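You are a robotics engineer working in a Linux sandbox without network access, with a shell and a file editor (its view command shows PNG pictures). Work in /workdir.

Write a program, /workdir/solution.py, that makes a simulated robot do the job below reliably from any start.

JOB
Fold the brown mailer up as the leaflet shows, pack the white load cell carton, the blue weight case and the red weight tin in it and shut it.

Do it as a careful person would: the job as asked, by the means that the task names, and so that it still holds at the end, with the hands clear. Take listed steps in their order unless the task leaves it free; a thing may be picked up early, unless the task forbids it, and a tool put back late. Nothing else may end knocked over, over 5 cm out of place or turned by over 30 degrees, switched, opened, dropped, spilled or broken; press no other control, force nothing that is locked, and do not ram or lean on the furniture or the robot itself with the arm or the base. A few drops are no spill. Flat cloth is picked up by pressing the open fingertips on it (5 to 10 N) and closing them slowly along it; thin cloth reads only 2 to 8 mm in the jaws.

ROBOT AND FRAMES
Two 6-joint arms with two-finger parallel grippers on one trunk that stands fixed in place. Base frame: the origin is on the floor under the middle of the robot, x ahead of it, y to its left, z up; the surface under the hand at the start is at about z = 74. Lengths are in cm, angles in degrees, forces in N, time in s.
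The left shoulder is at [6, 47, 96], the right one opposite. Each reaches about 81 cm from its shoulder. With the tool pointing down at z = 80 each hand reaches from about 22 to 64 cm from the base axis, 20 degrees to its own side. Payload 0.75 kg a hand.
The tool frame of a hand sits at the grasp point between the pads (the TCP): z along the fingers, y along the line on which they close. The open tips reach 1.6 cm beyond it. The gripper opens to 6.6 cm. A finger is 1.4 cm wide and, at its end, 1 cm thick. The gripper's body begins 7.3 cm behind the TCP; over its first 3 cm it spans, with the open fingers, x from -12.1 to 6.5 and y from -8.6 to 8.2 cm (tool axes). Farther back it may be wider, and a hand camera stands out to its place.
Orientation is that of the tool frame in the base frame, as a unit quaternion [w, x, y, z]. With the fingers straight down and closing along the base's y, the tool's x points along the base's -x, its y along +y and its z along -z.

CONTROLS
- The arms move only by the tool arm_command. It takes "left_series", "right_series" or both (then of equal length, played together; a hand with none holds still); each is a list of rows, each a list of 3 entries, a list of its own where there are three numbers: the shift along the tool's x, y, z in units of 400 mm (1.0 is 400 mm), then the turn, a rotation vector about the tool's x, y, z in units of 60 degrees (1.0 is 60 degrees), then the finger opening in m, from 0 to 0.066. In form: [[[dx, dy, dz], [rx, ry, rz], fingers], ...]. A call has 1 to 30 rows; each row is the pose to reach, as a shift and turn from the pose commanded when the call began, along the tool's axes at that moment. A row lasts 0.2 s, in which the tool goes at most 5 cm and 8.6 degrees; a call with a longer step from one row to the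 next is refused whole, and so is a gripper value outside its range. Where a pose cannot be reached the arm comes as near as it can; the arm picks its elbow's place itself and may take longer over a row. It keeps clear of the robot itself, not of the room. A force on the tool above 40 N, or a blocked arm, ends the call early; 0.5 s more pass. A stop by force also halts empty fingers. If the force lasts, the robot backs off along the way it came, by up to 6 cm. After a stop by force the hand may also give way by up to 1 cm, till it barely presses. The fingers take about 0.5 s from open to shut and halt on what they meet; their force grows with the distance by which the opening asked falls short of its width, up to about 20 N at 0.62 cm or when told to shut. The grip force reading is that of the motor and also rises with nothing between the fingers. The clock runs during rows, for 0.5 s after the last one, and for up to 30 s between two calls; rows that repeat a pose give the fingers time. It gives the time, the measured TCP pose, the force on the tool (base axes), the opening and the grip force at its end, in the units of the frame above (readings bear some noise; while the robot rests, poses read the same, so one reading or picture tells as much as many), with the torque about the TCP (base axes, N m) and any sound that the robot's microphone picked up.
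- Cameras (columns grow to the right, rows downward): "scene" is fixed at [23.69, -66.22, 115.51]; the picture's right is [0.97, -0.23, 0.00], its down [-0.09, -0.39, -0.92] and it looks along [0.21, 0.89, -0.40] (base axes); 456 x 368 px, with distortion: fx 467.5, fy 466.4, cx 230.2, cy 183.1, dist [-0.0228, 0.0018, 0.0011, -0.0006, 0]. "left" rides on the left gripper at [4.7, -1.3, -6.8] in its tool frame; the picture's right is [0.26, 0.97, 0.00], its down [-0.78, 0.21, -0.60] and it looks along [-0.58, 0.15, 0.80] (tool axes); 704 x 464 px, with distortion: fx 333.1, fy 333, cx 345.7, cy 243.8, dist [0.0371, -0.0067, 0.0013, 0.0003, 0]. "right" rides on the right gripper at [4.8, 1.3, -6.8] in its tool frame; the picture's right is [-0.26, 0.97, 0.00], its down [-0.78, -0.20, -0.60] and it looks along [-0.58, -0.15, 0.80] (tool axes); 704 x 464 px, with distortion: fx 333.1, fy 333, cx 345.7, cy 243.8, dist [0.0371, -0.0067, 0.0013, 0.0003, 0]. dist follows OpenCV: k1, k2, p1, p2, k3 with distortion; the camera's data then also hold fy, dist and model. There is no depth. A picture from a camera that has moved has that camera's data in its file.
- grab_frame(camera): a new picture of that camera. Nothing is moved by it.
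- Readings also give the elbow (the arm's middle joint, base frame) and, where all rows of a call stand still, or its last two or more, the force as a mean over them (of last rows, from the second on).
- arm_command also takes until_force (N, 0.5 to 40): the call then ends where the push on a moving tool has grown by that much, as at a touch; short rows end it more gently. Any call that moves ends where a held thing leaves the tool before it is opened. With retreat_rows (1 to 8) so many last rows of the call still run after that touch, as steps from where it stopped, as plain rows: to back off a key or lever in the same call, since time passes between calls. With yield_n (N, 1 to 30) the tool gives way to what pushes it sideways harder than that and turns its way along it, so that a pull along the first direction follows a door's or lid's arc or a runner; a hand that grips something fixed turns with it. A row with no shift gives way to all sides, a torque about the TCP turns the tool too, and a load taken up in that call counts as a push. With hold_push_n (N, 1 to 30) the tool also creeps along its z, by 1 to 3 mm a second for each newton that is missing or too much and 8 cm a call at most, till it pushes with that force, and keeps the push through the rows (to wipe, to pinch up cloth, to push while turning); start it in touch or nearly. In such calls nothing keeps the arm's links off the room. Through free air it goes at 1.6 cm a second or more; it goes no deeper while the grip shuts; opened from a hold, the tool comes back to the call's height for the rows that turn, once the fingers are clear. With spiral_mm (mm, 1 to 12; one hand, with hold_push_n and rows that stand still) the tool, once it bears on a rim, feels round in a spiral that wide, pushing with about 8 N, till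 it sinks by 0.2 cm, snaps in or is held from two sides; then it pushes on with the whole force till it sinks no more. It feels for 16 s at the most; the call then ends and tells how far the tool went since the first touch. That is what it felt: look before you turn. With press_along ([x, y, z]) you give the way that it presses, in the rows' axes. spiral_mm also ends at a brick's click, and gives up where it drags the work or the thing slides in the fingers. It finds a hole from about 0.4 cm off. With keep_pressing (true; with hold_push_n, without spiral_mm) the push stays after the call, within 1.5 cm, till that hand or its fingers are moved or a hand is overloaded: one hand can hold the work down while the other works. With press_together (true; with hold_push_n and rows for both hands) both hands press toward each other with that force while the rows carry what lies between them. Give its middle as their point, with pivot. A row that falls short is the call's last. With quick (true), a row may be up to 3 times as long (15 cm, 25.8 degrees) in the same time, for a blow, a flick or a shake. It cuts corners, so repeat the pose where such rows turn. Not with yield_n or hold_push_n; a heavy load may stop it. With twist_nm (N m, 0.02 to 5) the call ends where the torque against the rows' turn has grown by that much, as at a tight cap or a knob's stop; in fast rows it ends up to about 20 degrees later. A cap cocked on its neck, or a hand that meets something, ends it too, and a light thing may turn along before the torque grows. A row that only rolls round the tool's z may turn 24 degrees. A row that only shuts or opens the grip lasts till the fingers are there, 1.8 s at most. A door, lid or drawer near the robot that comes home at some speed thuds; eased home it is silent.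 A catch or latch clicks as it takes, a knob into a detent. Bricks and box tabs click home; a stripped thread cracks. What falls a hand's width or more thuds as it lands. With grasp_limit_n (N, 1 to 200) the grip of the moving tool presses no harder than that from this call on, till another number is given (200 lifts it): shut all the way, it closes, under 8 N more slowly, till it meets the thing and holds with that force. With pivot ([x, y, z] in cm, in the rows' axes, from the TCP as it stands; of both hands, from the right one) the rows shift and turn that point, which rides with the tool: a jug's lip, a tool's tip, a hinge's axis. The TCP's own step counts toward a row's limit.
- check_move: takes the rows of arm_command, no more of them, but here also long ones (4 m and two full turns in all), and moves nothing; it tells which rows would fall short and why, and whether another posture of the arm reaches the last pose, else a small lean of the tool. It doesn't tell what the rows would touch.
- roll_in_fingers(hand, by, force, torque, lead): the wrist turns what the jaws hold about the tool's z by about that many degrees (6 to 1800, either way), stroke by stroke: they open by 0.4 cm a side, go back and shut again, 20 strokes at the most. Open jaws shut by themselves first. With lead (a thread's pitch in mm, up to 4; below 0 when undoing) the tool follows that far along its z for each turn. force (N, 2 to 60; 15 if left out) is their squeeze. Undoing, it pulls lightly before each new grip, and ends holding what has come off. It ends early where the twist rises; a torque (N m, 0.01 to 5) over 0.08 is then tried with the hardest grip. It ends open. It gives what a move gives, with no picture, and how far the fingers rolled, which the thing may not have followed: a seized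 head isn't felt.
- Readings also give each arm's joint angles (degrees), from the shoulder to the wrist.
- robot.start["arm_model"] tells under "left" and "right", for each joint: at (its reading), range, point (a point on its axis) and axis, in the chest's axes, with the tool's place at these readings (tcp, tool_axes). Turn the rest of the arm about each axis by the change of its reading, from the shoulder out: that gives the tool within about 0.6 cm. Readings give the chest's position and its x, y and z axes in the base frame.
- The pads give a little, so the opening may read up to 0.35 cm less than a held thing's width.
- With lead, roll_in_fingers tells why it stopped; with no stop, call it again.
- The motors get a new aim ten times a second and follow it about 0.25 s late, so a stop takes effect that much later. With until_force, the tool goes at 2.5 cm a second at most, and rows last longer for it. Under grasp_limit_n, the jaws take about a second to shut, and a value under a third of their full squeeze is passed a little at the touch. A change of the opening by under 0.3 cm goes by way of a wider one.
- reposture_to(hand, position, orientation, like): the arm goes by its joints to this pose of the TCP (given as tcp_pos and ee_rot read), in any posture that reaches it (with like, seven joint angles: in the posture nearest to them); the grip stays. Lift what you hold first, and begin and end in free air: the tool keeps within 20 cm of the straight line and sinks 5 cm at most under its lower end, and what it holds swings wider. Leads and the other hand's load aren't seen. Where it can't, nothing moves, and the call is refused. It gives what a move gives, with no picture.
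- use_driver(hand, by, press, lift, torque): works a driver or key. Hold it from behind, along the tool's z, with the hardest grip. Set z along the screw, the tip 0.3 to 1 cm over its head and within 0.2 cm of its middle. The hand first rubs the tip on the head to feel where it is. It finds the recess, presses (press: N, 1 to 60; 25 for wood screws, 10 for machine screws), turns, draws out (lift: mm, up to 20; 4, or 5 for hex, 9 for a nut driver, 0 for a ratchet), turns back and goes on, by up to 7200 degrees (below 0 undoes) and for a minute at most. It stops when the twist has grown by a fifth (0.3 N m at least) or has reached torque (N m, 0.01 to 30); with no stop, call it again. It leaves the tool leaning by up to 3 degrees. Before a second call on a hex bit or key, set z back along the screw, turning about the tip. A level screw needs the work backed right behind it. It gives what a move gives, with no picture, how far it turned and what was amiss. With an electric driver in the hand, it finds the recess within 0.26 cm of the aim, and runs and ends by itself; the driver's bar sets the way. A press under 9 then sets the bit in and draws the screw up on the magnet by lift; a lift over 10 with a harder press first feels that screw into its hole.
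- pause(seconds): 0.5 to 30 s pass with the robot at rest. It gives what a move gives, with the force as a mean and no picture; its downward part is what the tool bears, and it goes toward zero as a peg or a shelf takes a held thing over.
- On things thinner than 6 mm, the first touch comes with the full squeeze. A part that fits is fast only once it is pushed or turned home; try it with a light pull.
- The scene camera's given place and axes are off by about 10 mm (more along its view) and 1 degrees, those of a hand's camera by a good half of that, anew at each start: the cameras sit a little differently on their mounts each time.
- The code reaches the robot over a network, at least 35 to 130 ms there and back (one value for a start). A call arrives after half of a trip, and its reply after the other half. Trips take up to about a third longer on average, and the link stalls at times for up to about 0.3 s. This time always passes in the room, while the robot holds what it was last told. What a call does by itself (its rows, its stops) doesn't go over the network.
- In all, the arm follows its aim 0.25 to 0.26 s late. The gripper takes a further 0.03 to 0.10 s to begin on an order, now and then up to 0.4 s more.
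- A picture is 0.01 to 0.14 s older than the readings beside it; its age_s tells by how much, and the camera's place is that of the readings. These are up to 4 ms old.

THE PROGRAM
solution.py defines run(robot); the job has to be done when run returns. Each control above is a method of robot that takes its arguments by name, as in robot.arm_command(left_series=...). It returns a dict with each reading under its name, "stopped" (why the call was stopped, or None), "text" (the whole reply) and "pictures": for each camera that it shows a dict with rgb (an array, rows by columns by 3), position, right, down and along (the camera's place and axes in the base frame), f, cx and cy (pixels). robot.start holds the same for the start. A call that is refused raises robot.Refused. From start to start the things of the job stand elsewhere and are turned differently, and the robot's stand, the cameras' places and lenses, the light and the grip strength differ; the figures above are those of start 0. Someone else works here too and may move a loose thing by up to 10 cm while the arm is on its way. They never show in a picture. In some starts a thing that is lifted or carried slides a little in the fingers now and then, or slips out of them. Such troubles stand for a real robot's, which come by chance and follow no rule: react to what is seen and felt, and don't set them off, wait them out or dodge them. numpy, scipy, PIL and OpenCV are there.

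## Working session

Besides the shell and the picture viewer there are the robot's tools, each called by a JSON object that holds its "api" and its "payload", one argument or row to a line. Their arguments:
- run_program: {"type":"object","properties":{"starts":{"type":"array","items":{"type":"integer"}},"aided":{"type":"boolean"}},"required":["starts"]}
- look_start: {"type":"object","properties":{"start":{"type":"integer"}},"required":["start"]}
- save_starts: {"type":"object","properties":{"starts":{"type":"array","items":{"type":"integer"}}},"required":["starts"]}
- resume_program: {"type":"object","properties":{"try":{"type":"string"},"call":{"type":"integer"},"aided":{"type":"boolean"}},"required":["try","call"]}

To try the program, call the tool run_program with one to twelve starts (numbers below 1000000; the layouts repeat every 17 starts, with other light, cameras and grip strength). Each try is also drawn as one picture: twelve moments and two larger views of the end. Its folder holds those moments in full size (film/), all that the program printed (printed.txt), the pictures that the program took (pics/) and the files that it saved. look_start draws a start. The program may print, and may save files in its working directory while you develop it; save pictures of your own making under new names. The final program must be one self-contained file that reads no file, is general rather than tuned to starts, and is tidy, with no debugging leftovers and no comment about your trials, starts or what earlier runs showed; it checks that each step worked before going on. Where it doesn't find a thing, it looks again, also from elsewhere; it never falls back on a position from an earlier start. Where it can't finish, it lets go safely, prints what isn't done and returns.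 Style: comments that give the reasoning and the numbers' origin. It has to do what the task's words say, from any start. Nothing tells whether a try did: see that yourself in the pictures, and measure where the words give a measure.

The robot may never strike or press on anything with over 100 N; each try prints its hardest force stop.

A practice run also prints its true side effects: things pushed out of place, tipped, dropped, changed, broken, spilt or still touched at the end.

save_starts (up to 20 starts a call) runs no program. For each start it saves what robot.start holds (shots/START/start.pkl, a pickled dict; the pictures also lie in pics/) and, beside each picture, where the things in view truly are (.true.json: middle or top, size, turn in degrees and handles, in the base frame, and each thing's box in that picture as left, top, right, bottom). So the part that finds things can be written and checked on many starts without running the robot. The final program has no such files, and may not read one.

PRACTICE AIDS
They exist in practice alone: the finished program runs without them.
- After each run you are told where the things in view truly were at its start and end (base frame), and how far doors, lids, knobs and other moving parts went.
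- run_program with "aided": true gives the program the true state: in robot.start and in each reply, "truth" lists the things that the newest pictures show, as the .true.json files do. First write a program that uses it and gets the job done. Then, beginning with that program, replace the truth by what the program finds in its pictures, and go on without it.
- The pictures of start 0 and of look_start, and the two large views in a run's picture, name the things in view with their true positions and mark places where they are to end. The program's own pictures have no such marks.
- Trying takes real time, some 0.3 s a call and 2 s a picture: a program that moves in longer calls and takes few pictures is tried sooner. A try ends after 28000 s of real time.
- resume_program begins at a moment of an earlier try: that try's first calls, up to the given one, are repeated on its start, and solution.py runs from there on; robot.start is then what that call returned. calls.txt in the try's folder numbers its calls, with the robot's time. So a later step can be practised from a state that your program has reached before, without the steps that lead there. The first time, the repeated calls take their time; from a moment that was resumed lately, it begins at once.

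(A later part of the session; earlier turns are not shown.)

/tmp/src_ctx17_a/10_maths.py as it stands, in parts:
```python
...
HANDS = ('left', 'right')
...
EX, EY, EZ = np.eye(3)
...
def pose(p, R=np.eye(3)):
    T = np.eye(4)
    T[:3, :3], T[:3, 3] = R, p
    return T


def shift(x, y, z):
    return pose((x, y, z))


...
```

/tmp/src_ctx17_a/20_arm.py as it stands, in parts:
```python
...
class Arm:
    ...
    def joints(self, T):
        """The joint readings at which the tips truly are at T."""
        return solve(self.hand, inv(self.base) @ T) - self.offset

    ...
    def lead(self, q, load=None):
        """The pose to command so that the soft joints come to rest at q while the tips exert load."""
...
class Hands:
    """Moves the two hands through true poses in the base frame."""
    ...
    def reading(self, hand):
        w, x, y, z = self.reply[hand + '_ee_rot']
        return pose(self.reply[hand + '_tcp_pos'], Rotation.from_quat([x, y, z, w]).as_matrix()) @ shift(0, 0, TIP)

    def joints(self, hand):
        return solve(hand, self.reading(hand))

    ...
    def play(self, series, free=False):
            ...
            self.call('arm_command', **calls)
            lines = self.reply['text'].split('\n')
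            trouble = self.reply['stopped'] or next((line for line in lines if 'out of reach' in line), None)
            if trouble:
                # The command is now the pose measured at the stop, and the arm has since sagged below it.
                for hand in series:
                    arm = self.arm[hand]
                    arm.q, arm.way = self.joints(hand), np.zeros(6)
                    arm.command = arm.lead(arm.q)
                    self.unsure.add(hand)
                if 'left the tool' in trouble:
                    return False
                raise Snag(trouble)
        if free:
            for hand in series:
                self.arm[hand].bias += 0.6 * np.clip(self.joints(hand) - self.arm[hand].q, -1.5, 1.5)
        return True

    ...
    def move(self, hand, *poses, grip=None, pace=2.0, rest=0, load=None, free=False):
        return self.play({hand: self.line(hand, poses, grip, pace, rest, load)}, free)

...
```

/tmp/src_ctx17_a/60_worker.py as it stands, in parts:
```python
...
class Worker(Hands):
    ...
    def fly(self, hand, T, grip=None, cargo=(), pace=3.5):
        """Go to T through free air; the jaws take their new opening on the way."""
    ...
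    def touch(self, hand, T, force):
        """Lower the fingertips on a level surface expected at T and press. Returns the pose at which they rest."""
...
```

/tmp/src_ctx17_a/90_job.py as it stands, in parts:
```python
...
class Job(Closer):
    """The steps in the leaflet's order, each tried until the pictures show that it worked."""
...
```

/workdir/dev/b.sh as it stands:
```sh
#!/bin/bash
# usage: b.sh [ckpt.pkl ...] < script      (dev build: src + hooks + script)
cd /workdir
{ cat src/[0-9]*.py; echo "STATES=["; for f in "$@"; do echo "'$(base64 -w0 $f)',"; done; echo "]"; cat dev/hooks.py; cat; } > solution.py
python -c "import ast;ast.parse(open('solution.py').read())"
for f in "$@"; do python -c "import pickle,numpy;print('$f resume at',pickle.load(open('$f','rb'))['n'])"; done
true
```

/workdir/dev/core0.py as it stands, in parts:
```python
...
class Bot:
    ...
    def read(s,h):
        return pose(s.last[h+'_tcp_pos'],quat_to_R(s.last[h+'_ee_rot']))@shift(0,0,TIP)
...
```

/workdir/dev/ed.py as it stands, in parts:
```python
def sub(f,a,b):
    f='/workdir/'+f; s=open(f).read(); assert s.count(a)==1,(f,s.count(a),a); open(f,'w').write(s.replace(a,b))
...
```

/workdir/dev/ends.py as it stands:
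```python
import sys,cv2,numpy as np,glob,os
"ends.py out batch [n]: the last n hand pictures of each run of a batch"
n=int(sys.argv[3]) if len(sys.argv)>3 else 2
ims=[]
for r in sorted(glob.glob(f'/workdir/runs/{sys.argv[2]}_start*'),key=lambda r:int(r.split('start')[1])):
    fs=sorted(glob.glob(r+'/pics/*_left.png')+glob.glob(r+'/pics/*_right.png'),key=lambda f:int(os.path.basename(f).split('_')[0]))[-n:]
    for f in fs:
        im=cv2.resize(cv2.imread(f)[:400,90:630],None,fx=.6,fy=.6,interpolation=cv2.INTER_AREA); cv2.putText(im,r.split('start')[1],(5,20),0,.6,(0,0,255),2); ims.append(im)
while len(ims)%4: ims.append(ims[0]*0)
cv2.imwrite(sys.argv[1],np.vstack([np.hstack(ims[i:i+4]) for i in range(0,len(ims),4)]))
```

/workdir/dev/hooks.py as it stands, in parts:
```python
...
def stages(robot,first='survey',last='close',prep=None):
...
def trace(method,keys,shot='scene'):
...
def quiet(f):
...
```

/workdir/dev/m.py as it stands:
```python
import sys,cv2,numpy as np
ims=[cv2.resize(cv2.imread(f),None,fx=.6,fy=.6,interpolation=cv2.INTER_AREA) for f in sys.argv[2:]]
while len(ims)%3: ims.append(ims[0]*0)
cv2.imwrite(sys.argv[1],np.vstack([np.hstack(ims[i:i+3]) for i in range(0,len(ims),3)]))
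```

```bash
cd /workdir; python dev/ends.py /tmp/a.png 095; grep -h -c "While trying" runs/095_*/log.txt | tr '\n' ' '; grep "While trying\|slipped\|FORCE" runs/095_*/log.txt | cut -c1-190; echo; sed -n '/CKPT ears/,$p' runs/095_start207/log.txt | cut -c1-210
```

```text
1 0 1 0 0 0 0 6 0 1 1 1 runs/095_start200/log.txt:While trying to move the red weight tin aside: the red weight tin has moved.
runs/095_start202/log.txt:While trying to pack the white load cell carton: the white load cell carton has moved.
runs/095_start207/log.txt:   !! 387 ['row 3 (right hand): FORCE at 40 N (the readings are fr']
runs/095_start207/log.txt:While trying to lock the right wall: stopped in row 3 (right hand): the force on the tool passed its limit at 40 N (the readings are from after the stop); the comma
runs/095_start207/log.txt:While trying to lock the left wall: the left flap has slipped off the finger.
runs/095_start207/log.txt:While trying to lock the left wall: the left flap has slipped off the finger.
runs/095_start207/log.txt:While trying to lock the left wall: the left wall does not roll in.
runs/095_start207/log.txt:While trying to lock the left wall: the left wall does not roll in.
runs/095_start207/log.txt:While trying to lock the left wall: the left wall does not roll in.
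runs/095_start209/log.txt:While trying to move the blue weight case aside: the blue weight case has moved.
runs/095_start210/log.txt:   !! 382 ['heard: click, click', 'row 4 (right hand): FORCE at 40 N (the readings are fr']
runs/095_start210/log.txt:While trying to lock the right wall: stopped in row 4 (right hand): the force on the tool passed its limit at 40 N (the readings are from after the stop); the comma
runs/095_start211/log.txt:While trying to move the blue weight case aside: the blue weight case has moved.

CKPT ears 373 t 869 pics 56 cpu 130
   touch r rise -0.26 e [-0.3 -0.3 -0. ] Fz 12
   !! 387 ['row 3 (right hand): FORCE at 40 N (the readings are fr']
While trying to lock the right wall: stopped in row 3 (right hand): the force on the tool passed its limit at 40 N (the readings are from after the stop); the commanded pose is now the measured one.
   916 #397 look l [0.88] [0.1 0.1 0.2] [41.7  6.1 -0.8]  
   touch l rise 0.17 e [-0.2  0.4 -0.5] Fz 13
   928 #404 look r [0.83] [0.1 0.1 0.2] [41.6  6.2 -0.8]  
   touch r rise -0.28 e [-0.1 -0.2  0. ] Fz 10
   !! 451 ['heard: click, click']
  1018 #456 look r [0.89] [0.1 0.1 0.2] [41.8  6.  -0.8]  Router 91 Rtop 83 Rinner 97
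  1030 #461 look l [0.83] [0.1 0.1 0.2] [41.7  5.7 -0.5]  
   touch l rise 0.11 e [-0.1 -0.4 -0. ] Fz 1
While trying to lock the left wall: the left flap has slipped off the finger.
  1084 #497 look l [0.87] [0.1 0.1 0.2] [41.5  5.8 -0.7]  Louter 2 Ltop 13 Linner -11
  1101 #503 look l [0.86] [0.1 0.1 0.2] [41.3  5.6 -0.8]  
   touch l rise 0.07 e [-0.1 -0.2 -0. ] Fz 1
While trying to lock the left wall: the left flap has slipped off the finger.
  1155 #539 look l [0.83] [0.1 0.1 0.2] [41.5  5.2  0.4]  Louter 0 Ltop 12 Linner -13
  1173 #545 look l [0.75] [0.1 0.1 0.2] [41.7  5.   0.7]  
   touch l rise -0.10 e [-0.3 -0.2 -0. ] Fz 2
  1238 #586 look l [0.85] [0.1 0.1 0.2] [43.2  4.   1.7]  Louter 52 Ltop 55 Linner 39
  1259 #592 look l [0.76] [0.1 0.1 0.3] [43.3  4.   1.2]  
  1263 #594 look l [0.82] [0.1 0.1 0.2] [43.3  3.9  1.5]  Louter 53(4)
While trying to lock the left wall: the left wall does not roll in.
  1296 #611 look l [0.84] [0.1 0.1 0.2] [44.4  0.8  2.7]  Louter 52 Ltop 44 Linner 48
  1312 #617 look l [0.76] [0.1 0.1 0.2] [44.5  0.6  2.9]  
  1316 #619 look l [0.88] [0.1 0.1 0.2] [44.5  0.6  2.9]  Louter 52(2)
While trying to lock the left wall: the left wall does not roll in.
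  1349 #636 look l [0.85] [0.1 0.1 0.2] [45.4 -1.4  2.9]  Louter 52 Ltop 43 Linner 48
  1365 #642 look l [0.79] [0.1 0.1 0.2] [45.4 -1.5  3. ]  
  1369 #644 look l [0.79] [0.1 0.1 0.2] [45.4 -1.5  2.9]  Louter 52(2)
While trying to lock the left wall: the left wall does not roll in.
  1402 #661 look l [0.74] [0.1 0.1 0.2] [46.3 -3.3  3.6]  Louter 52 Ltop 46 Linner 51
GIVEUP could not lock the left wall
real 1657
```

View /tmp/a.png

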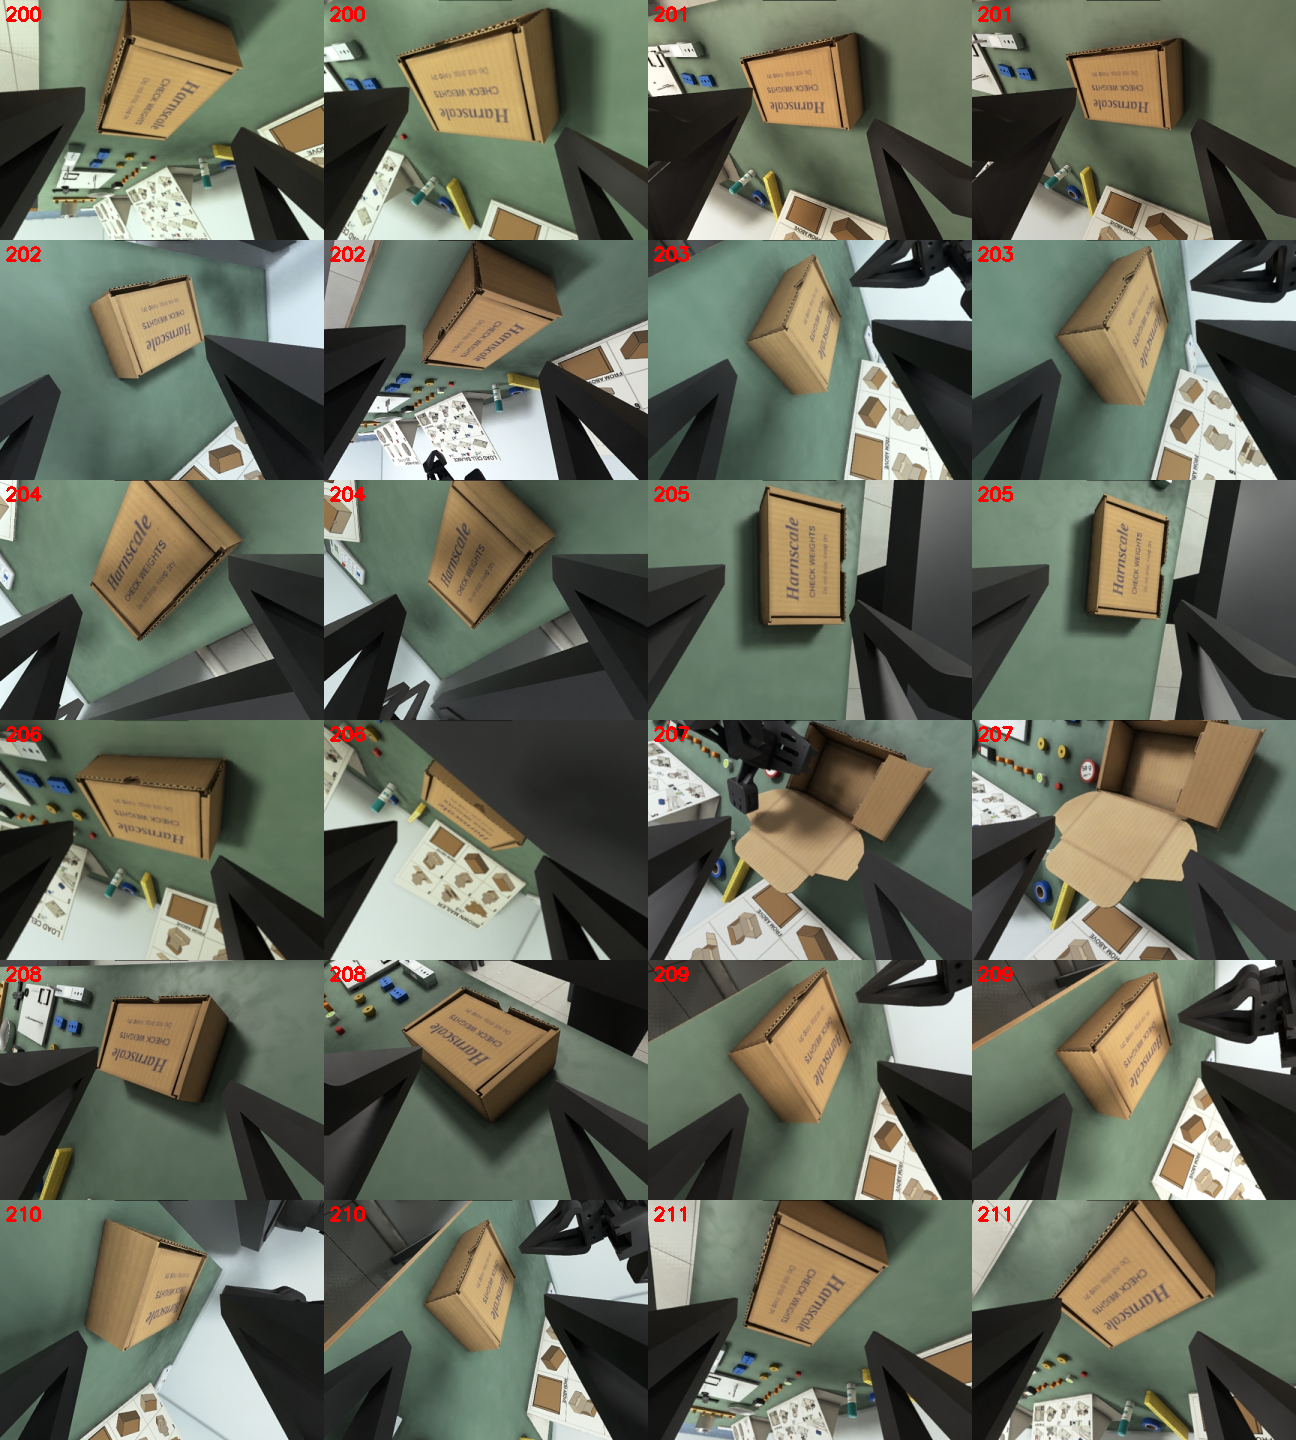

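```bash
cd /workdir; sed -n 1,60p src/80_fold.py; echo ...; grep -n "    def " src/80_fold.py
```

```text
# ---------------------------------------------------------------------------------------------- folding the box

# Creased card springs back to two thirds of (peak angle - 10.5) if the peak is held for 20 s. So walls and ears
# are bent to 150 or 160 degrees to stand at 85. Each push needs the other hand to hold the card, in line with it.
DWELL = 20
WING_GRIP = pose((18, 9.6, CARD / 2), turn(EZ * -10) @ tool(0, 90, 90))
# For each push: the holding hand, its spot on the card, its orientation (out of the other's way) and force.
HOLDS = {'left wing': ('right', (13.2, -5.5), tool(50, 35, -130), 12),
         'back': ('right', (-3.5, -5), tool(90, 25, -165), 15),
         'front': ('right', (2, -10), tool(68, 33, -78), 15),
         'left': ('right', (-0.8, -4.5), tool(170, 18, -95), 15),
         'right': ('left', (0, 3), tool(90, 22, 92), 17)}
# The hand's turn as it begins and ends to push an ear: a back ear lies under the lid's wing, so it comes in flat.
EAR_PUSHES = {'left back ear': ((140, 50, 90), (190, 38, 115)), 'left front ear': ((162, 30, 90), (162, 30, 90)),
              'right back ear': ((104, 49, -104), (140, 33, -115)), 'right front ear': ((156, 30, -90), (164, 30, -90))}


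def sideways(hand, angle):
    """The direction that leads out to the hand's side of the mailer and rises by the angle."""
    return vec(0, SIDE[hand] * cos_sin(angle)[0], cos_sin(angle)[1])


def side_root(hand):
    return PANELS[f'{hand} outer'].hinge


def straddle(hand, height, lean, grip, push, wall=90):
    """A row with the outer fingertip that high on the side wall, which stands at the given angle; the hand
    leans outward and bears down with push. The finished wall is 0.95 thick."""
    corner = side_root(hand) + sideways(hand, wall) * (height - CARD / 2) + sideways(hand, wall - 90) * CARD / 2
    return Row(pose(corner - sideways(hand, -lean) * max(grip, 0.95) / 2, tool(0, lean, 90 * SIDE[hand])), grip, -push * EZ)


class Folder(Carrier):
    """Slides the blank into place and folds its walls. Poses and loads here are in the mailer's frame."""

    def work(self, hand, rows):
        """Play rows while the holding hand bears the reaction; where that hand gives way, the mailer has too."""
        M = self.mailer.pose
        loads = [np.zeros(6) if row.load is None else np.resize(np.r_[row.load, 0, 0, 0], 6) for row in rows]
        loads = [(load.reshape(2, 3) @ M[:3, :3].T).ravel() for load in loads]
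        series = {hand: [Row(M @ row.pose, row.grip, load) for row, load in zip(rows, loads)]}
        held = self.held
        if held:
            series[held.hand] = [Row(held.pose, 0, -held.force * EZ - load[:3] * vec(1, 1, 0)) for load in loads]
        finished = self.play(series)
        if held:
            self.held = held._replace(tip=self.tip(held.hand)[:3, 3])
            self.mailer.place = self.mailer.place + (self.held.tip - held.tip) * vec(1, 1, 0)
        return finished

    def tow(self, place):
        """One stroke of sliding the blank under pressed fingertips: one hand shifts it, two also turn it.

        The card creeps under the fingers and follows some 88 % of their way.
        """
        centre, goal = (apply(flat_pose(*p), BLANK_CENTRE) for p in (self.mailer.place, place))
        swing = np.clip(wrap(place[2] - self.mailer.place[2]) / 0.88, -45, 45)
...
39:    def work(self, hand, rows):
54:    def tow(self, place):
86:    def inner_points(self):
92:    def catch_edge(self, hand, T, outward):
94:        def at(out, up=0.0):
109:    def swing(self, hand, stance, hinge, axis, angles, width):
115:        def row(angle):
130:    def lift_flap(self, hand, name, spot, bearing, length, width, yaw, peak):
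134:        def way(angle):
137:        def stance(angle):
159:    def lift_wing(self):
165:    def raise_back(self):
172:        def grip_at(back, lid, wing):
175:        def stance(back):
204:    def raise_front(self):
209:    def fold_ear(self, name):
217:        def stance(angle, out=0):
235:    def pinch_wall(self, hand, grip):
245:    def hold_for_side(self, hand):
254:    def make_way(self, hand):
270:    def square_walls(self):
282:    def raise_side(self, hand, outer, bent):
291:        def resistance(angle):
294:        def stance(total):
314:        def row(total):
336:    def stroke(self, hand, *stations):
348:    def expect_side(self, hand, *outcomes):
352:    def roll_side(self, hand):
373:    def latch(self, hand):
390:    def press_ridge(self, hand):
392:        def at(height):
401:    def drag(self, place):
```

```bash
cd /workdir; sed -n '/def pinch_wall/,$p' src/80_fold.py; sed -n '455,600p' runs/095_start207/calls.txt | cut -c1-150 | head -70
```

```text
    def pinch_wall(self, hand, grip):
        """Grip a finished double wall."""
        T = self.mailer.pose @ grip
        self.fly(hand, shift(0, 0, 6) @ T, 3)
        self.move(hand, T, pace=1.2, rest=1)
        self.jaws(hand, 0)
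        if not 0.5 < self.width(hand) < 1.6:  # two layers and their gap measure 0.95
            raise Snag('the fingers missed the wall')
        return T

    def hold_for_side(self, hand):
        if hand == 'right':  # the fingers clear the left ears by 0.7; on an ear, they would tip its wall into the way
            self.hold(*HOLDS['right'], leeway=0.5)
        elif not (self.held and self.width(self.held.hand) > 0.5):
            self.release(*HANDS)
            self.stand_by('left')
            self.held = Hold('right', self.pinch_wall('right', pose((0, -8.5, 2.5), tool())), 8, self.tip('right')[:3, 3])
            self.confirm()

    def make_way(self, hand):
        """Slide the mailer with the holding hand if it has left the right hand's reach, or if the fingers that lift
        the side flap would land near something. Each cm nearer to the robot lets that hand reach 0.6 farther left."""
        ways = np.array([np.zeros(3)] + [FOLD + (-nearer, 0.6 * nearer - right, 0) - self.mailer.place
                                         for nearer in np.arange(0, 3.1, 0.5) for right in (0, 1, 2)]) * (1, 1, 0)
        landings = apply(self.mailer.pose, (0, 22.4 * SIDE[hand], 0)) + ways
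        room = cKDTree(self.clutter()[:, :2]).query(landings[:, :2])[0]
        beyond = np.maximum((self.mailer.place + ways - FOLD) @ vec(0.6, 1, 0) - 0.6, 0)
        way = ways[(np.minimum(room, 3.2) - beyond - 0.15 * np.linalg.norm(ways, axis=1) - 0.2 * ways.any(1)).argmax()]
        if way.any():
            self.move(self.held.hand, shift(*way) @ self.held.pose, pace=0.5, rest=1, load=unit(way) * 3 - 8 * EZ)
            self.mailer.place = self.mailer.place + way
            self.release(*HANDS)
            self.look()
            self.hold_for_side(hand)

    def square_walls(self):
        """End walls that lean outward hold their ears too high for the side wall to roll over them. Pressing on
        an ear stands its wall up, and the crease's friction keeps it some degrees steeper than it was."""
        R = self.mailer.pose[:3, :3] @ tool(170, 10, -95)
        for wall, x in (('back', 11.03), ('front', -11.03)):
            ears = [self.mailer.frames({wall: angle})[f'right {wall} ear'] for angle in (81, 91)]
            leaning, upright = (pose(apply(F, (x, -10.5, CARD / 2)) + EZ * support(R, EZ), R) for F in ears)
            self.fly('right', shift(0, 0, 3.5) @ leaning, 0)
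            self.move('right', shift(0, 0, 0.8) @ leaning, rest=1, free=True)
            self.move('right', leaning, upright, pace=0.25, rest=3, load=-5 * EZ)
            self.rise('right', 3, 0.5)

    def raise_side(self, hand, outer, bent):
        """Lift the side flap by its edge, raise the outer wall, and push the inner wall over it till it lies level.

        The course is counted by the inner wall's total turn: flat at 0, upright at 90, level over the floor at 180.
        The flap straightens as it rises, and bends again when the outer wall stands against the ears. The finger
        is then halfway up the inner wall: lower, it would push the box away; higher, bend the wrong crease first.
        """
        s = SIDE[hand]

        def resistance(angle):
            return 7.5 * min(1, angle / 12) * (1 + angle / 300)  # N cm for these 11 cm creases

        def stance(total):
            raised = np.interp(total, (50, 120), (0, 91))  # the outer wall; the two creases above it share the rest
            rolled = (total - raised) * 0.53
            hinge = side_root(hand) + 5.83 * sideways(hand, raised) + 0.65 * sideways(hand, raised + rolled)
            along, face = sideways(hand, total), sideways(hand, total - 90)
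            lean = np.interp(total, (8, 35, 70, 120, 170), (0, 40, 40, 20, 15))
            depth, on_edge = np.interp(total, (0, 20, 30, 50), (0, 0.1, 0.3, 2.8)), total + lean < 90
            point = hinge + face * CARD / 2 + along * (5.48 - depth * (not on_edge))
            # The touch passes from the inner finger's back over its 0.9 cm wide end to the edge of its pad.
            across = sideways(hand, -lean)
            corner = point - sideways(hand, 90 - lean) * depth * on_edge
            corner += across * np.interp(total + lean, (160, 200), (0.9, 0))
            grip = np.interp(total, (110, 165), (0, 4.6))
            push = resistance(total - raised - rolled) / ((point - hinge) @ along)
            levers = s * np.cross(point - side_root(hand), [-face, along])[:, 0]
            rub = (1.2 * resistance(raised) - push * levers[0]) / max(levers[1], 1)  # keeps the outer wall up
            rub = np.clip(rub, 1.0 * (total > 120), push) * (total > 60)
            force = along * (rub - np.interp(total, (35, 55), (3, 0))) - face * push
            return pose(corner + across * grip / 2, tool(0, lean, 90 * s)), grip, force, point

        def row(total):
            T, grip, force, point = stance(total)
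            return Row(T, grip, np.r_[force + extra, np.cross(point - T[:3, 3], force + extra)])

        if outer + bent > 30:  # its edge is already off the table
            start = np.interp(outer - 20, (0, 91), (50, 120))
            self.fly(hand, self.mailer.pose @ shift(0, 5 * s, 1) @ stance(start)[0], 0)
            self.move(hand, self.mailer.pose @ stance(start)[0], pace=0.8)
        else:
            start = 1.5
            self.catch_edge(hand, stance(0)[0], sideways(hand, 0))
        self.expect_side(hand, (50, 42, 8), (48, 15, 10), (5, 5, 5))
        extra = np.zeros(3)
        for end in range(int(start) // 10 * 10 + 10, 191, 10):
            self.work(hand, [row(total) for total in steps(start, end, 5 if end < 55 else 3)])
            lag = stance(end)[0][:3, 3] - (inv(self.mailer.pose) @ self.tip(hand))[:3, 3]
            start, extra = end, np.clip(extra + lag * vec(1, end > 55, 0), -3, 3)
        view = self.picture(hand)  # the mat has to show where the flap lay, or the next stroke would land on the ears
        uv = view.project(apply(self.mailer.pose, PANEL_POINTS[f'{hand} inner']))
        if sample(view.card - view.mat, uv).mean() > 0.1:
            raise Snag(f'the {hand} flap has slipped off the finger')

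    def stroke(self, hand, *stations):
        """Go with the jaws astride a side wall through stations as straddle() takes them."""
        for station in stations:
            goal = straddle(hand, *station)
            for _ in range(3):  # the robot ends a call when card slips between the pads, as it is meant to here
                A, grip = inv(self.mailer.pose) @ self.aim(hand), self.arm[hand].grip
                if self.work(hand, [Row(blend(A, goal.pose, s), grip + (goal.grip - grip) * s, goal.load)
                                    for s in steps(0, 1, 4)]):
                    break
            if self.tip(hand)[2, 3] - self.aim(hand)[2, 3] > 1.5:
                raise Snag(f'the {hand} wall does not roll in')

    def expect_side(self, hand, *outcomes):
        """Note the angles at which the side wall's three creases may come to rest; let go early, it springs back."""
        self.outcomes = [dict(zip((f'{hand} outer', f'{hand} top', f'{hand} inner'), angles)) for angles in outcomes]

    def roll_side(self, hand):
        """Raise a side wall, roll its inner half down between the jaws, and lock the tabs in the floor."""
        self.hold_for_side(hand)
        if self.mailer.angles[f'{hand} outer'] > 20:
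            self.look(f'{hand} outer')
        outer, top, inner = (self.mailer.angles[f'{hand} {part}'] for part in ('outer', 'top', 'inner'))
        self.heard = ''
        self.make_way(hand)
        if hand == 'right' and outer < 30:  # the first side wall, once locked, keeps the end walls upright
            self.square_walls()
        if self.rolled != hand or outer < 35:
            self.raise_side(hand, outer, top + inner)
        else:  # it has sprung back: the outer finger alone stands it up, or the inner wall would catch the ears
            T = self.mailer.pose @ straddle(hand, 4.7, 45, 6.4, 0, outer - 12).pose
            self.fly(hand, T @ shift(0, 0, -5), 6.4)
            self.move(hand, T, pace=1, free=True)
            self.expect_side(hand, (52, 52, 55))
            self.stroke(hand, *[(4.7, 45, 6, 0, wall) for wall in steps(outer - 12, 68, 2)], (4.8, 38, 5, 0, 80),
                        (4.9, 30, 4, 0, 90))
        self.latch(hand)

    def latch(self, hand):
        """Push the inner wall down and shut the jaws low on the two walls, which scrapes the tabs over the floor to
        their slots; bearing down any earlier would jam them. Then bear down, and ease the grip so that the pads
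        slide and drag the tabs in."""
        self.stroke(hand, (4.3, 15, 3.7, 4, 88))
        self.stand_by(OTHER[hand])  # the jaws guide the box now, and lower down the two hands' rails would meet
        self.stroke(hand, (3.6, 12, 3.6, 4, 90), (2.5, 6, 3.5, 3, 91))
        self.rolled = hand
        self.expect_side(hand, (90, 83, 97), (52, 52, 55), (20, 60, 40))
        self.stroke(hand, (1.5, 0, 3.2, 1), (1.4, 0, 2.3, 0), (1.6, 0, 1.3, 0), (1.6, 0, 0.3, 0))
        for station in ((1.6, 0, 0.3, 10), (1.6, 0, 0.3, 16), (1.4, 0, 0.8, 20)):
            if self.heard.count('click') < 2 and self.width(hand) < 1.4:
                self.stroke(hand, station)
        self.stroke(hand, (1.4, 0, 1.3, 2))
        self.jaws(hand, 6.6)  # wide, or a wall that springs back would lift the box with the hand
        self.move(hand, shift(0, SIDE[hand], 8) @ self.aim(hand), pace=1.2)

    def press_ridge(self, hand):
        """Tabs that only stand over their slots go home when the wall's top is pressed."""
        def at(height):
            return self.mailer.at((0, 8.4 * SIDE[hand], height), tool(0, 8, 90 * SIDE[hand]))

        self.fly(hand, at(9), 0)
        self.move(hand, at(6.6), pace=0.5)
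        for force in (10, 16):
            self.move(hand, at(6.1), load=-force * EZ, rest=3)
        self.rise(hand, 4)

    def drag(self, place):
        """Move the box by one of its finished walls, with a pinch that keeps the hand clear of the lid."""
        hand = 'right' if self.mailer.place[1] < 10 else 'left'
        self.release(*HANDS)
        self.stand_by(OTHER[hand])
        grips = [pose((x, 8.5 * SIDE[hand], 2.5), tool(yaw, lean, 180))
                 for x, lean in ((-1, 10), (-1.5, 18), (-2, 26)) for yaw in (0, 180)]
        grip = self.roomiest(hand, grips, [(lambda grip: self.mailer.pose @ shift(0, 0, 6) @ grip, 3, None),
                                           (lambda grip: self.mailer.pose @ shift(0, 0, 3) @ grip, 3, None)])
        self.pinch_wall(hand, grip)
        self.move(hand, flat_pose(*place) @ grip, pace=0.8, rest=1)
        self.mailer.place = place.copy()
        self.jaws(hand, 2.5)
        self.rise(hand, 7)
455 1018.3 s arm_command
456 1018.3 s grab_frame
457 1023.1 s arm_command
458 1024.9 s arm_command
459 1026.4 s arm_command
460 1029.7 s arm_command
461 1029.7 s grab_frame
462 1033.8 s arm_command
463 1035.0 s arm_command
464 1036.3 s arm_command
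465 1037.6 s arm_command
466 1039.0 s arm_command
467 1041.5 s arm_command
468 1043.1 s arm_command
469 1044.7 s arm_command
470 1046.2 s arm_command
471 1047.8 s arm_command
472 1049.3 s arm_command
473 1050.5 s arm_command
474 1051.7 s arm_command
475 1052.8 s arm_command
476 1054.0 s arm_command
477 1055.2 s arm_command
478 1056.3 s arm_command
479 1057.5 s arm_command
480 1058.6 s arm_command
481 1060.3 s arm_command
482 1061.4 s arm_command
483 1063.1 s arm_command
484 1064.8 s arm_command
485 1066.0 s arm_command
486 1067.2 s arm_command
487 1067.2 s grab_frame
488 1068.6 s arm_command
489 1070.6 s arm_command
490 1072.1 s arm_command
491 1074.1 s arm_command
492 1075.4 s arm_command
493 1077.4 s arm_command
494 1078.9 s arm_command
495 1080.9 s arm_command
496 1083.5 s arm_command
497 1083.5 s grab_frame
498 1092.9 s arm_command
499 1094.2 s arm_command
500 1096.2 s arm_command
501 1097.8 s arm_command
502 1101.2 s arm_command
503 1101.2 s grab_frame
504 1106.0 s arm_command
505 1107.1 s arm_command
506 1108.5 s arm_command
507 1110.0 s arm_command
508 1111.4 s arm_command
509 1113.9 s arm_command
510 1115.5 s arm_command
511 1117.1 s arm_command
512 1118.6 s arm_command
513 1120.2 s arm_command
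514 1121.7 s arm_command
515 1122.9 s arm_command
516 1124.0 s arm_command
517 1125.2 s arm_command
518 1126.3 s arm_command
519 1127.5 s arm_command
520 1128.7 s arm_command
521 1129.8 s arm_command
522 1131.5 s arm_command
523 1132.6 s arm_command
524 1133.9 s arm_command
```

```bash
cd /workdir; sed -n '/def inner_points/,/def swing/p' src/80_fold.py; ls runs/095_start207/pics | grep png | tail -22 | tr '\n' ' '; grep -n "touch\|CKPT" runs/095_start207/log.txt | tail -32 | cut -c1-100
```

```text
    def inner_points(self):
        """Points of the blank that have card all round them for 2 cm."""
        card = self.mailer.points()
        ring = np.c_[BEARINGS[::3] * 2.6, np.zeros(12)]
        return card[cKDTree(card).query(card[:, None] + ring)[0].max(1) < 0.65]

    def catch_edge(self, hand, T, outward):
        """Slide a fingertip along the table up to the card's edge, and press it there so that friction can lift it."""
        def at(out, up=0.0):
            return self.mailer.pose @ shift(*(outward * out + EZ * up)) @ T

        self.fly(hand, at(0.7, 4), 0)
        level = self.touch(hand, at(0.7), 2)[2, 3] - at(0.7)[2, 3]
        n, depth = self.mailer.pose[:3, :3] @ outward, -0.7
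        for force in (3, 3, 4.5, 6, 7.5):  # the table's friction may stop the finger short; long steps would wedge it
            self.move(hand, at(max(-0.1, -depth - 0.45), level), pace=0.4, rest=2, load=-force * n - 2 * EZ)
            before, depth = depth, (at(0)[:3, 3] - self.tip(hand)[:3, 3]) @ n
            if depth > 0.1 or (depth > -0.3 and depth - before < 0.08):
                break
            level += 0.06 * (depth - before < 0.15 and depth < -0.3)
        self.play({hand: [Row(at(-0.1, level + 0.12 * s), 0, -(force + (3 - force) * s) * n - 2 * (1 - s) * EZ)
                          for s in np.linspace(0, 1, 10)]})

    def swing(self, hand, stance, hinge, axis, angles, width):
446_left.png 453_right.png 489_right.png 507_right.png 512_left.png 539_left.png 549_left.png 555_left.png 582_left.png 592_left.png 598_left.png 625_left.png 640_left.png 647_left.png 649_left.png 666_left.png 672_left.png 675_left.png 692_left.png 698_left.png 700_left.png 718_left.png 2:CKPT survey 47 t 103 pics 19 cpu 27
9:CKPT make_room 85 t 211 pics 27 cpu 52
10:   touch l rise -0.28 e [-0.2  0.2 -0. ] Fz 17
12:   touch l rise -0.37 e [-0.3  0.3 -0. ] Fz 20
13:   touch r rise -0.38 e [-0.3 -0.3 -0. ] Fz 17
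15:   touch l rise -0.34 e [-0.3  0.2 -0.1] Fz 16
16:   touch r rise -0.39 e [-0.3 -0.2 -0. ] Fz 18
18:   touch l rise -0.39 e [-0.2  0.1 -0. ] Fz 15
19:   touch r rise -0.36 e [-0.2 -0.3 -0. ] Fz 16
21:   touch l rise -0.35 e [-0.3  0.2 -0. ] Fz 16
22:   touch r rise -0.35 e [-0.1 -0.2 -0. ] Fz 13
24:   touch l rise -0.27 e [-0.3  0.2 -0. ] Fz 15
26:CKPT place_blank 160 t 345 pics 33 cpu 65
27:CKPT regauge 177 t 388 pics 41 cpu 74
28:   touch r rise -0.25 e [-0. -0. -0.] Fz 15
30:   touch l rise -0.26 e [-0.1  0.2  0. ] Fz 8
32:   touch r rise -0.40 e [-0.2 -0.2 -0.1] Fz 21
35:CKPT back_wall 246 t 518 pics 46 cpu 88
36:   touch r rise -0.36 e [ 0.1 -0.3 -0.2] Fz 22
38:   touch l rise -0.28 e [-0.1  0.3  0. ] Fz 9
40:CKPT front_wall 286 t 603 pics 50 cpu 104
41:   touch r rise -0.30 e [-0.1 -0.3 -0.2] Fz 20
45:   touch l rise -0.32 e [-0.2  0.3 -0.1] Fz 26
49:CKPT ears 373 t 869 pics 56 cpu 130
50:   touch r rise -0.26 e [-0.3 -0.3 -0. ] Fz 12
54:   touch l rise 0.17 e [-0.2  0.4 -0.5] Fz 13
56:   touch r rise -0.28 e [-0.1 -0.2  0. ] Fz 10
60:   touch l rise 0.11 e [-0.1 -0.4 -0. ] Fz 1
64:   touch l rise 0.07 e [-0.1 -0.2 -0. ] Fz 1
68:   touch l rise -0.10 e [-0.3 -0.2 -0. ] Fz 2
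```

```bash
cd /workdir; for d in runs/095_* runs/091_*; do echo -n "$(basename $d): "; sed -n '/CKPT ears/,/CKPT sides/p' $d/log.txt | grep touch | sed 's/   touch //; s/rise //; s/ e \[.*\]//' | tr '\n' '|'; echo; done; P=runs/095_start207/pics; python dev/m.py /tmp/a.png $P/512_left.png $P/539_left.png $P/549_left.png $P/582_left.png $P/625_left.png $P/640_left.png
```

```text
095_start200: r -0.11 Fz 9|l -0.27 Fz 11|
095_start201: r -0.17 Fz 9|l -0.24 Fz 12|
095_start202: r -0.17 Fz 14|l -0.20 Fz 12|
095_start203: r -0.18 Fz 14|l -0.20 Fz 12|
095_start204: r -0.14 Fz 13|l -0.25 Fz 11|
095_start205: l -0.35 Fz 26|r -0.21 Fz 12|l -0.23 Fz 13|
095_start206: l -0.31 Fz 23|r -0.14 Fz 12|l -0.26 Fz 12|
095_start207: r -0.26 Fz 12|l 0.17 Fz 13|r -0.28 Fz 10|l 0.11 Fz 1|l 0.07 Fz 1|l -0.10 Fz 2|
095_start208: l -0.37 Fz 25|r -0.14 Fz 13|l -0.30 Fz 16|
095_start209: r -0.08 Fz 11|l -0.27 Fz 11|
095_start210: r -0.10 Fz 10|l -0.16 Fz 11|
095_start211: r -0.22 Fz 11|l -0.25 Fz 9|
091_start171: l -0.33 Fz 28|r -0.17 Fz 11|l -0.20 Fz 14|
091_start172: 
091_start174: r -0.21 Fz 13|l -0.23 Fz 13|
091_start177: r -0.19 Fz 11|l -0.31 Fz 12|
091_start178: r -0.22 Fz 8|l -0.23 Fz 14|
091_start181: l -0.24 Fz 21|r -0.23 Fz 9|l -0.15 Fz 12|
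091_start182: l -0.19 Fz 26|r -0.09 Fz 12|l -0.22 Fz 9|
091_start183: r -0.11 Fz 12|l -0.12 Fz 13|
091_start185: r -0.13 Fz 10|l -0.24 Fz 11|
091_start186: r -0.20 Fz 9|l -0.34 Fz 9|
```

View /tmp/a.png

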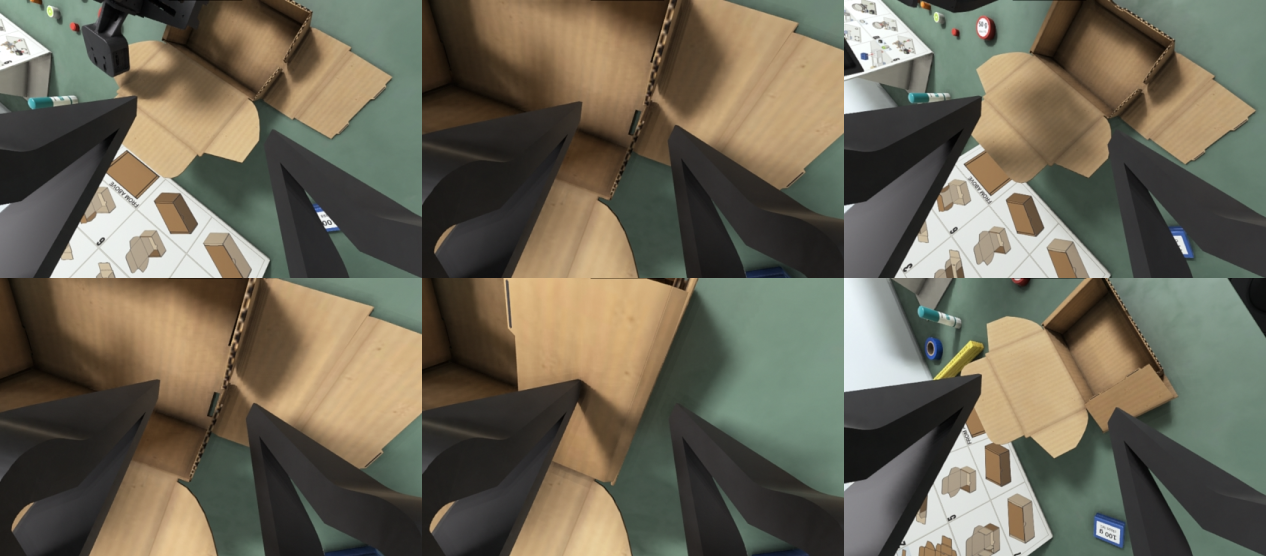

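```bash
cd /workdir; sed -n '374,406p' runs/095_start207/calls.txt | tr '\n' ';'; grep -n reposture runs/095_start207/calls.txt; grep -n reposture runs/095_start210/calls.txt;  sed -n '/CKPT ears/,/CKPT sides/p' runs/095_start210/log.txt | cut -c1-150; dev/b.sh runs/095_start207/ck_ears.pkl <<'E'
trace('roll_side','Router Rtop Rinner Louter Ltop Linner front back')
_anchor=Hands.anchor
def anchor(w,h):
    a=w.arm[h]; T=a.lead(a.q); b=w.reading(h); _anchor(w,h); print('  anchor',h,'unsure',w.unsure,'before',(b-T)[:3,3].round(2),'after',(w.reading(h)-T)[:3,3].round(2),'q err',(w.joints(h)-a.q).round(2),'bias',a.bias.round(2),w.reply['text'][:300].replace('\n','|'))
Hands.anchor=anchor
run=quiet(lambda robot: stages(robot,'sides','sides'))
E
```

```text
374 874.9 s arm_command;375 876.0 s arm_command;376 879.0 s arm_command;377 880.9 s arm_command;378 882.3 s arm_command;379 883.4 s arm_command;380 886.4 s arm_command;381 888.1 s arm_command;382 893.8 s arm_command;383 894.9 s arm_command;384 896.2 s arm_command;385 897.2 s arm_command;386 898.7 s arm_command;387 899.8 s arm_command;388 901.2 s arm_command;389 903.1 s arm_command;390 904.5 s arm_command;391 906.4 s arm_command;392 907.8 s arm_command;393 909.7 s arm_command;394 911.1 s arm_command;395 913.0 s arm_command;396 915.9 s arm_command;397 915.9 s grab_frame;398 920.7 s arm_command;399 922.0 s arm_command;400 923.4 s arm_command;401 924.9 s arm_command;402 926.2 s reposture_to;403 928.2 s arm_command;404 928.2 s grab_frame;405 935.4 s arm_command;406 936.5 s arm_command;1:1 1.3 s reposture_to
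3:3 5.6 s reposture_to
402:402 926.2 s reposture_to
1:1 0.8 s reposture_to
3:3 5.2 s reposture_to
387:387 903.8 s reposture_to
441:441 992.9 s reposture_to
CKPT ears 334 t 808 pics 51 cpu 122
   touch r rise -0.10 e [-0.2 -0.3 -0. ] Fz 10
   !! 377 ['row 4 (right hand): left; the commanded pose is now th']
   !! 382 ['heard: click, click', 'row 4 (right hand): FORCE at 40 N (the readings are fr']
While trying to lock the right wall: stopped in row 4 (right hand): the force on the tool passed its limit at 40 N (the readings are from after the st
   906 #389 look r [0.82] [0.1 0.1 0.2] [42.6  5.7  2.2]  Router 90 Rtop 74 Rinner 97
   918 #394 look l [0.67] [0.1 0.1 0.2] [42.9  5.6  2.6]  
   touch l rise -0.16 e [-0.2  0.1  0. ] Fz 11
   !! 430 ['row 4 (left hand): left; the commanded pose is now the']
   !! 432 ['row 4 (left hand): left; the commanded pose is now the']
   !! 437 ['heard: click, click']
   995 #443 look l [0.69] [0.1 0.1 0.2] [43.1  5.4  3. ]  Louter 91 Ltop 83 Linner 97
CKPT sides 443 t 995 pics 56 cpu 133
runs/095_start207/ck_ears.pkl resume at 373
```

{"api": "resume_program", "payload": {
  "try": "095_start207",
  "call": 373,
  "aided": true
}}

```text
start 207: the program ran to its end; ended at 1037 s after 107 calls; force stops 0; side effects: none; picture: runs/096_start207/film.png
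truly, at the start (base frame, cm): brown mailer middle [48.9, 13.7, 74.1], turned 34.0 degrees; white load cell carton middle [55.8, -3.9, 74.8], turned -131.0 degrees; brown mailer inside top [48.6, 14.0, 74.3], turned 34.0 degrees; blue weight case middle [42.9, -12.8, 74.8], turned -116.0 degrees; red weight tin middle [50.7, -19.6, 74.8], turned 115.0 degrees; brown mailer left back ear middle [35.1, 14.6, 74.1], turned to 0.0 degrees (shut 90.0, open 0.0); brown mailer left wall top middle [36.4, 5.4, 74.1], turned to 0.0 degrees (shut 90.0, open 0.0); brown mailer left outer wall middle [39.1, 7.2, 74.1], turned to -0.0 degrees (shut 90.0, open 0.0); brown mailer left inner wall middle [33.7, 3.6, 74.1], turned to 0.0 degrees (shut 90.0, open 0.0); brown mailer left lid wing middle [31.2, 22.4, 74.1], turned to 0.0 degrees (shut 90.0, open 0.0); brown mailer back wall middle [44.1, 20.8, 74.1], turned to -0.0 degrees (shut 90.0, open 0.0); brown mailer lid middle [39.5, 27.8, 74.1], turned to -0.0 degrees (shut 90.0, open 0.0); brown mailer left front ear middle [44.4, 0.6, 74.1], turned to -0.0 degrees (shut 90.0, open 0.0); brown mailer front wall middle [53.6, 6.6, 74.1], turned to 0.0 degrees (shut 90.0, open 0.0); brown mailer tuck flap middle [35.0, 34.5, 74.1], turned to -0.0 degrees (shut 90.0, open 0.0); brown mailer right back ear middle [53.3, 26.8, 74.1], turned to 0.0 degrees (shut 90.0, open 0.0)
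truly, at the end (base frame, cm): brown mailer middle [41.9, 5.5, 74.1], turned -91.0 degrees; white load cell carton middle [37.0, -20.2, 74.8], turned 150.0 degrees; brown mailer inside top [42.3, 5.5, 74.3], turned -91.0 degrees; blue weight case middle [58.1, 34.2, 74.8], turned -31.0 degrees; red weight tin middle [50.7, -19.6, 74.8], turned 115.0 degrees; brown mailer left wall top middle [42.1, 14.0, 80.0], turned to 82.2 degrees (shut 90.0, open 0.0); brown mailer left lid wing middle [51.7, 15.1, 83.9], turned to 11.6 degrees (shut 90.0, open 0.0); brown mailer lid middle [51.7, 5.3, 83.5], turned to -49.6 degrees (shut 90.0, open 0.0); brown mailer tuck flap middle [57.8, 5.1, 88.8], turned to 0.2 degrees (shut 90.0, open 0.0); brown mailer left inner wall middle [42.1, 13.6, 77.2], turned to 97.1 degrees (shut 90.0, open 0.0); brown mailer left front ear middle [38.8, 14.1, 77.0], turned to 89.5 degrees (shut 90.0, open 0.0); brown mailer left outer wall middle [42.1, 14.3, 77.1], turned to 89.6 degrees (shut 90.0, open 0.0); brown mailer front wall middle [36.1, 5.6, 77.0], turned to 87.1 degrees (shut 90.0, open 0.0); brown mailer left back ear middle [45.3, 13.9, 76.9], turned to 89.5 degrees (shut 90.0, open 0.0); brown mailer right wall top middle [41.7, -3.0, 80.0], turned to 85.2 degrees (shut 90.0, open 0.0); brown mailer back wall middle [47.6, 5.4, 77.1], turned to 90.3 degrees (shut 90.0, open 0.0)
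truly, parts that move: brown mailer left back ear turns from 90 (shut) to 0 (open) degrees: 0 at the start, -78.8 to 143.3 on the way, 89.5 at the end; brown mailer left wall top turns from 90 (shut) to 0 (open) degrees: 0 at the start, 0 to 98.7 on the way, 82.2 at the end; brown mailer left outer wall turns from 90 (shut) to 0 (open) degrees: -0 at the start, -0 to 90.4 on the way, 89.6 at the end; brown mailer left inner wall turns from 90 (shut) to 0 (open) degrees: 0 at the start, 0 to 110.1 on the way, 97.1 at the end; brown mailer left lid wing turns from 90 (shut) to 0 (open) degrees: 0 at the start, -4.6 to 94.6 on the way, 11.6 at the end; brown mailer back wall turns from 90 (shut) to 0 (open) degrees: -0 at the start, -0.1 to 161.4 on the way, 90.3 at the end; brown mailer lid turns from 90 (shut) to 0 (open) degrees: -0 at the start, -89.9 to 5.6 on the way, -49.6 at the end; brown mailer left front ear turns from 90 (shut) to 0 (open) degrees: -0 at the start, -23.1 to 148.1 on the way, 89.5 at the end
97
CKPT sides 480 t 1037 pics 8 cpu 11
real 178 pic time 10
```

```bash
cd /workdir; python - <<'E'
exec(open('dev/ed.py').read())
sub('src/20_arm.py','''                    arm.command = arm.lead(arm.q)
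                    self.unsure.add(hand)
''','''                    arm.command = arm.lead(arm.q)
                self.unsure.update(HANDS)  # a hand without rows stops too, and loses what it was pressing with
''')
E
dev/b.sh runs/095_start207/ck_ears.pkl <<'E'
trace('latch','Router Rtop Rinner Louter Ltop Linner')
_anchor=Hands.anchor
def anchor(w,h):
    a=w.arm[h]; T=a.lead(a.q); b=w.reading(h); _anchor(w,h); print('  anchor',h,'unsure',w.unsure,'before',(b-T)[:3,3].round(2),'after',(w.reading(h)-T)[:3,3].round(2),'q err',(w.joints(h)-a.q).round(2),'bias',a.bias.round(2))
Hands.anchor=anchor
_catch=Job.catch_edge; N=[0,0]
def catch(w,hand,T,outward):
    N[0]+=1
    if N[0]>1: return _catch(w,hand,T,outward)
    P=w.mailer.pose@shift(*(outward*2))@T
    w.fly(hand,shift(0,0,4)@P,0); w.touch(hand,P,2)
    print('left before',w.reading('left')[:3,3].round(2),w.reply['left_force'])
    call=w.call
    w.call=lambda c,**k: call(c,until_force=3,**k)
    try: w.move(hand,P,load=-20*EZ,rest=4)
    finally:
        del w.call; print('left after',w.reading('left')[:3,3].round(2),w.reply['left_force'],w.reply['stopped'])
Job.catch_edge=catch
_stroke=Job.stroke
def stroke(w,hand,*st):
    if hand=='left' and st[0][:3]==(1.6,0,0.3) and N[1]==0: return
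    if hand=='left' and st[0][:3]==(1.5,0,3.2) and N[1]==0: return _stroke(w,hand,st[0])
    if hand=='left' and st[0][:3]==(1.4,0,0.8) and N[1]==0: return
    if hand=='left' and st[0][:3]==(1.4,0,1.3) and N[1]==0: N[1]=1; return
    return _stroke(w,hand,*st)
Job.stroke=stroke
run=quiet(lambda robot: stages(robot,'sides','sides'))
E
```

```text
runs/095_start207/ck_ears.pkl resume at 373
```

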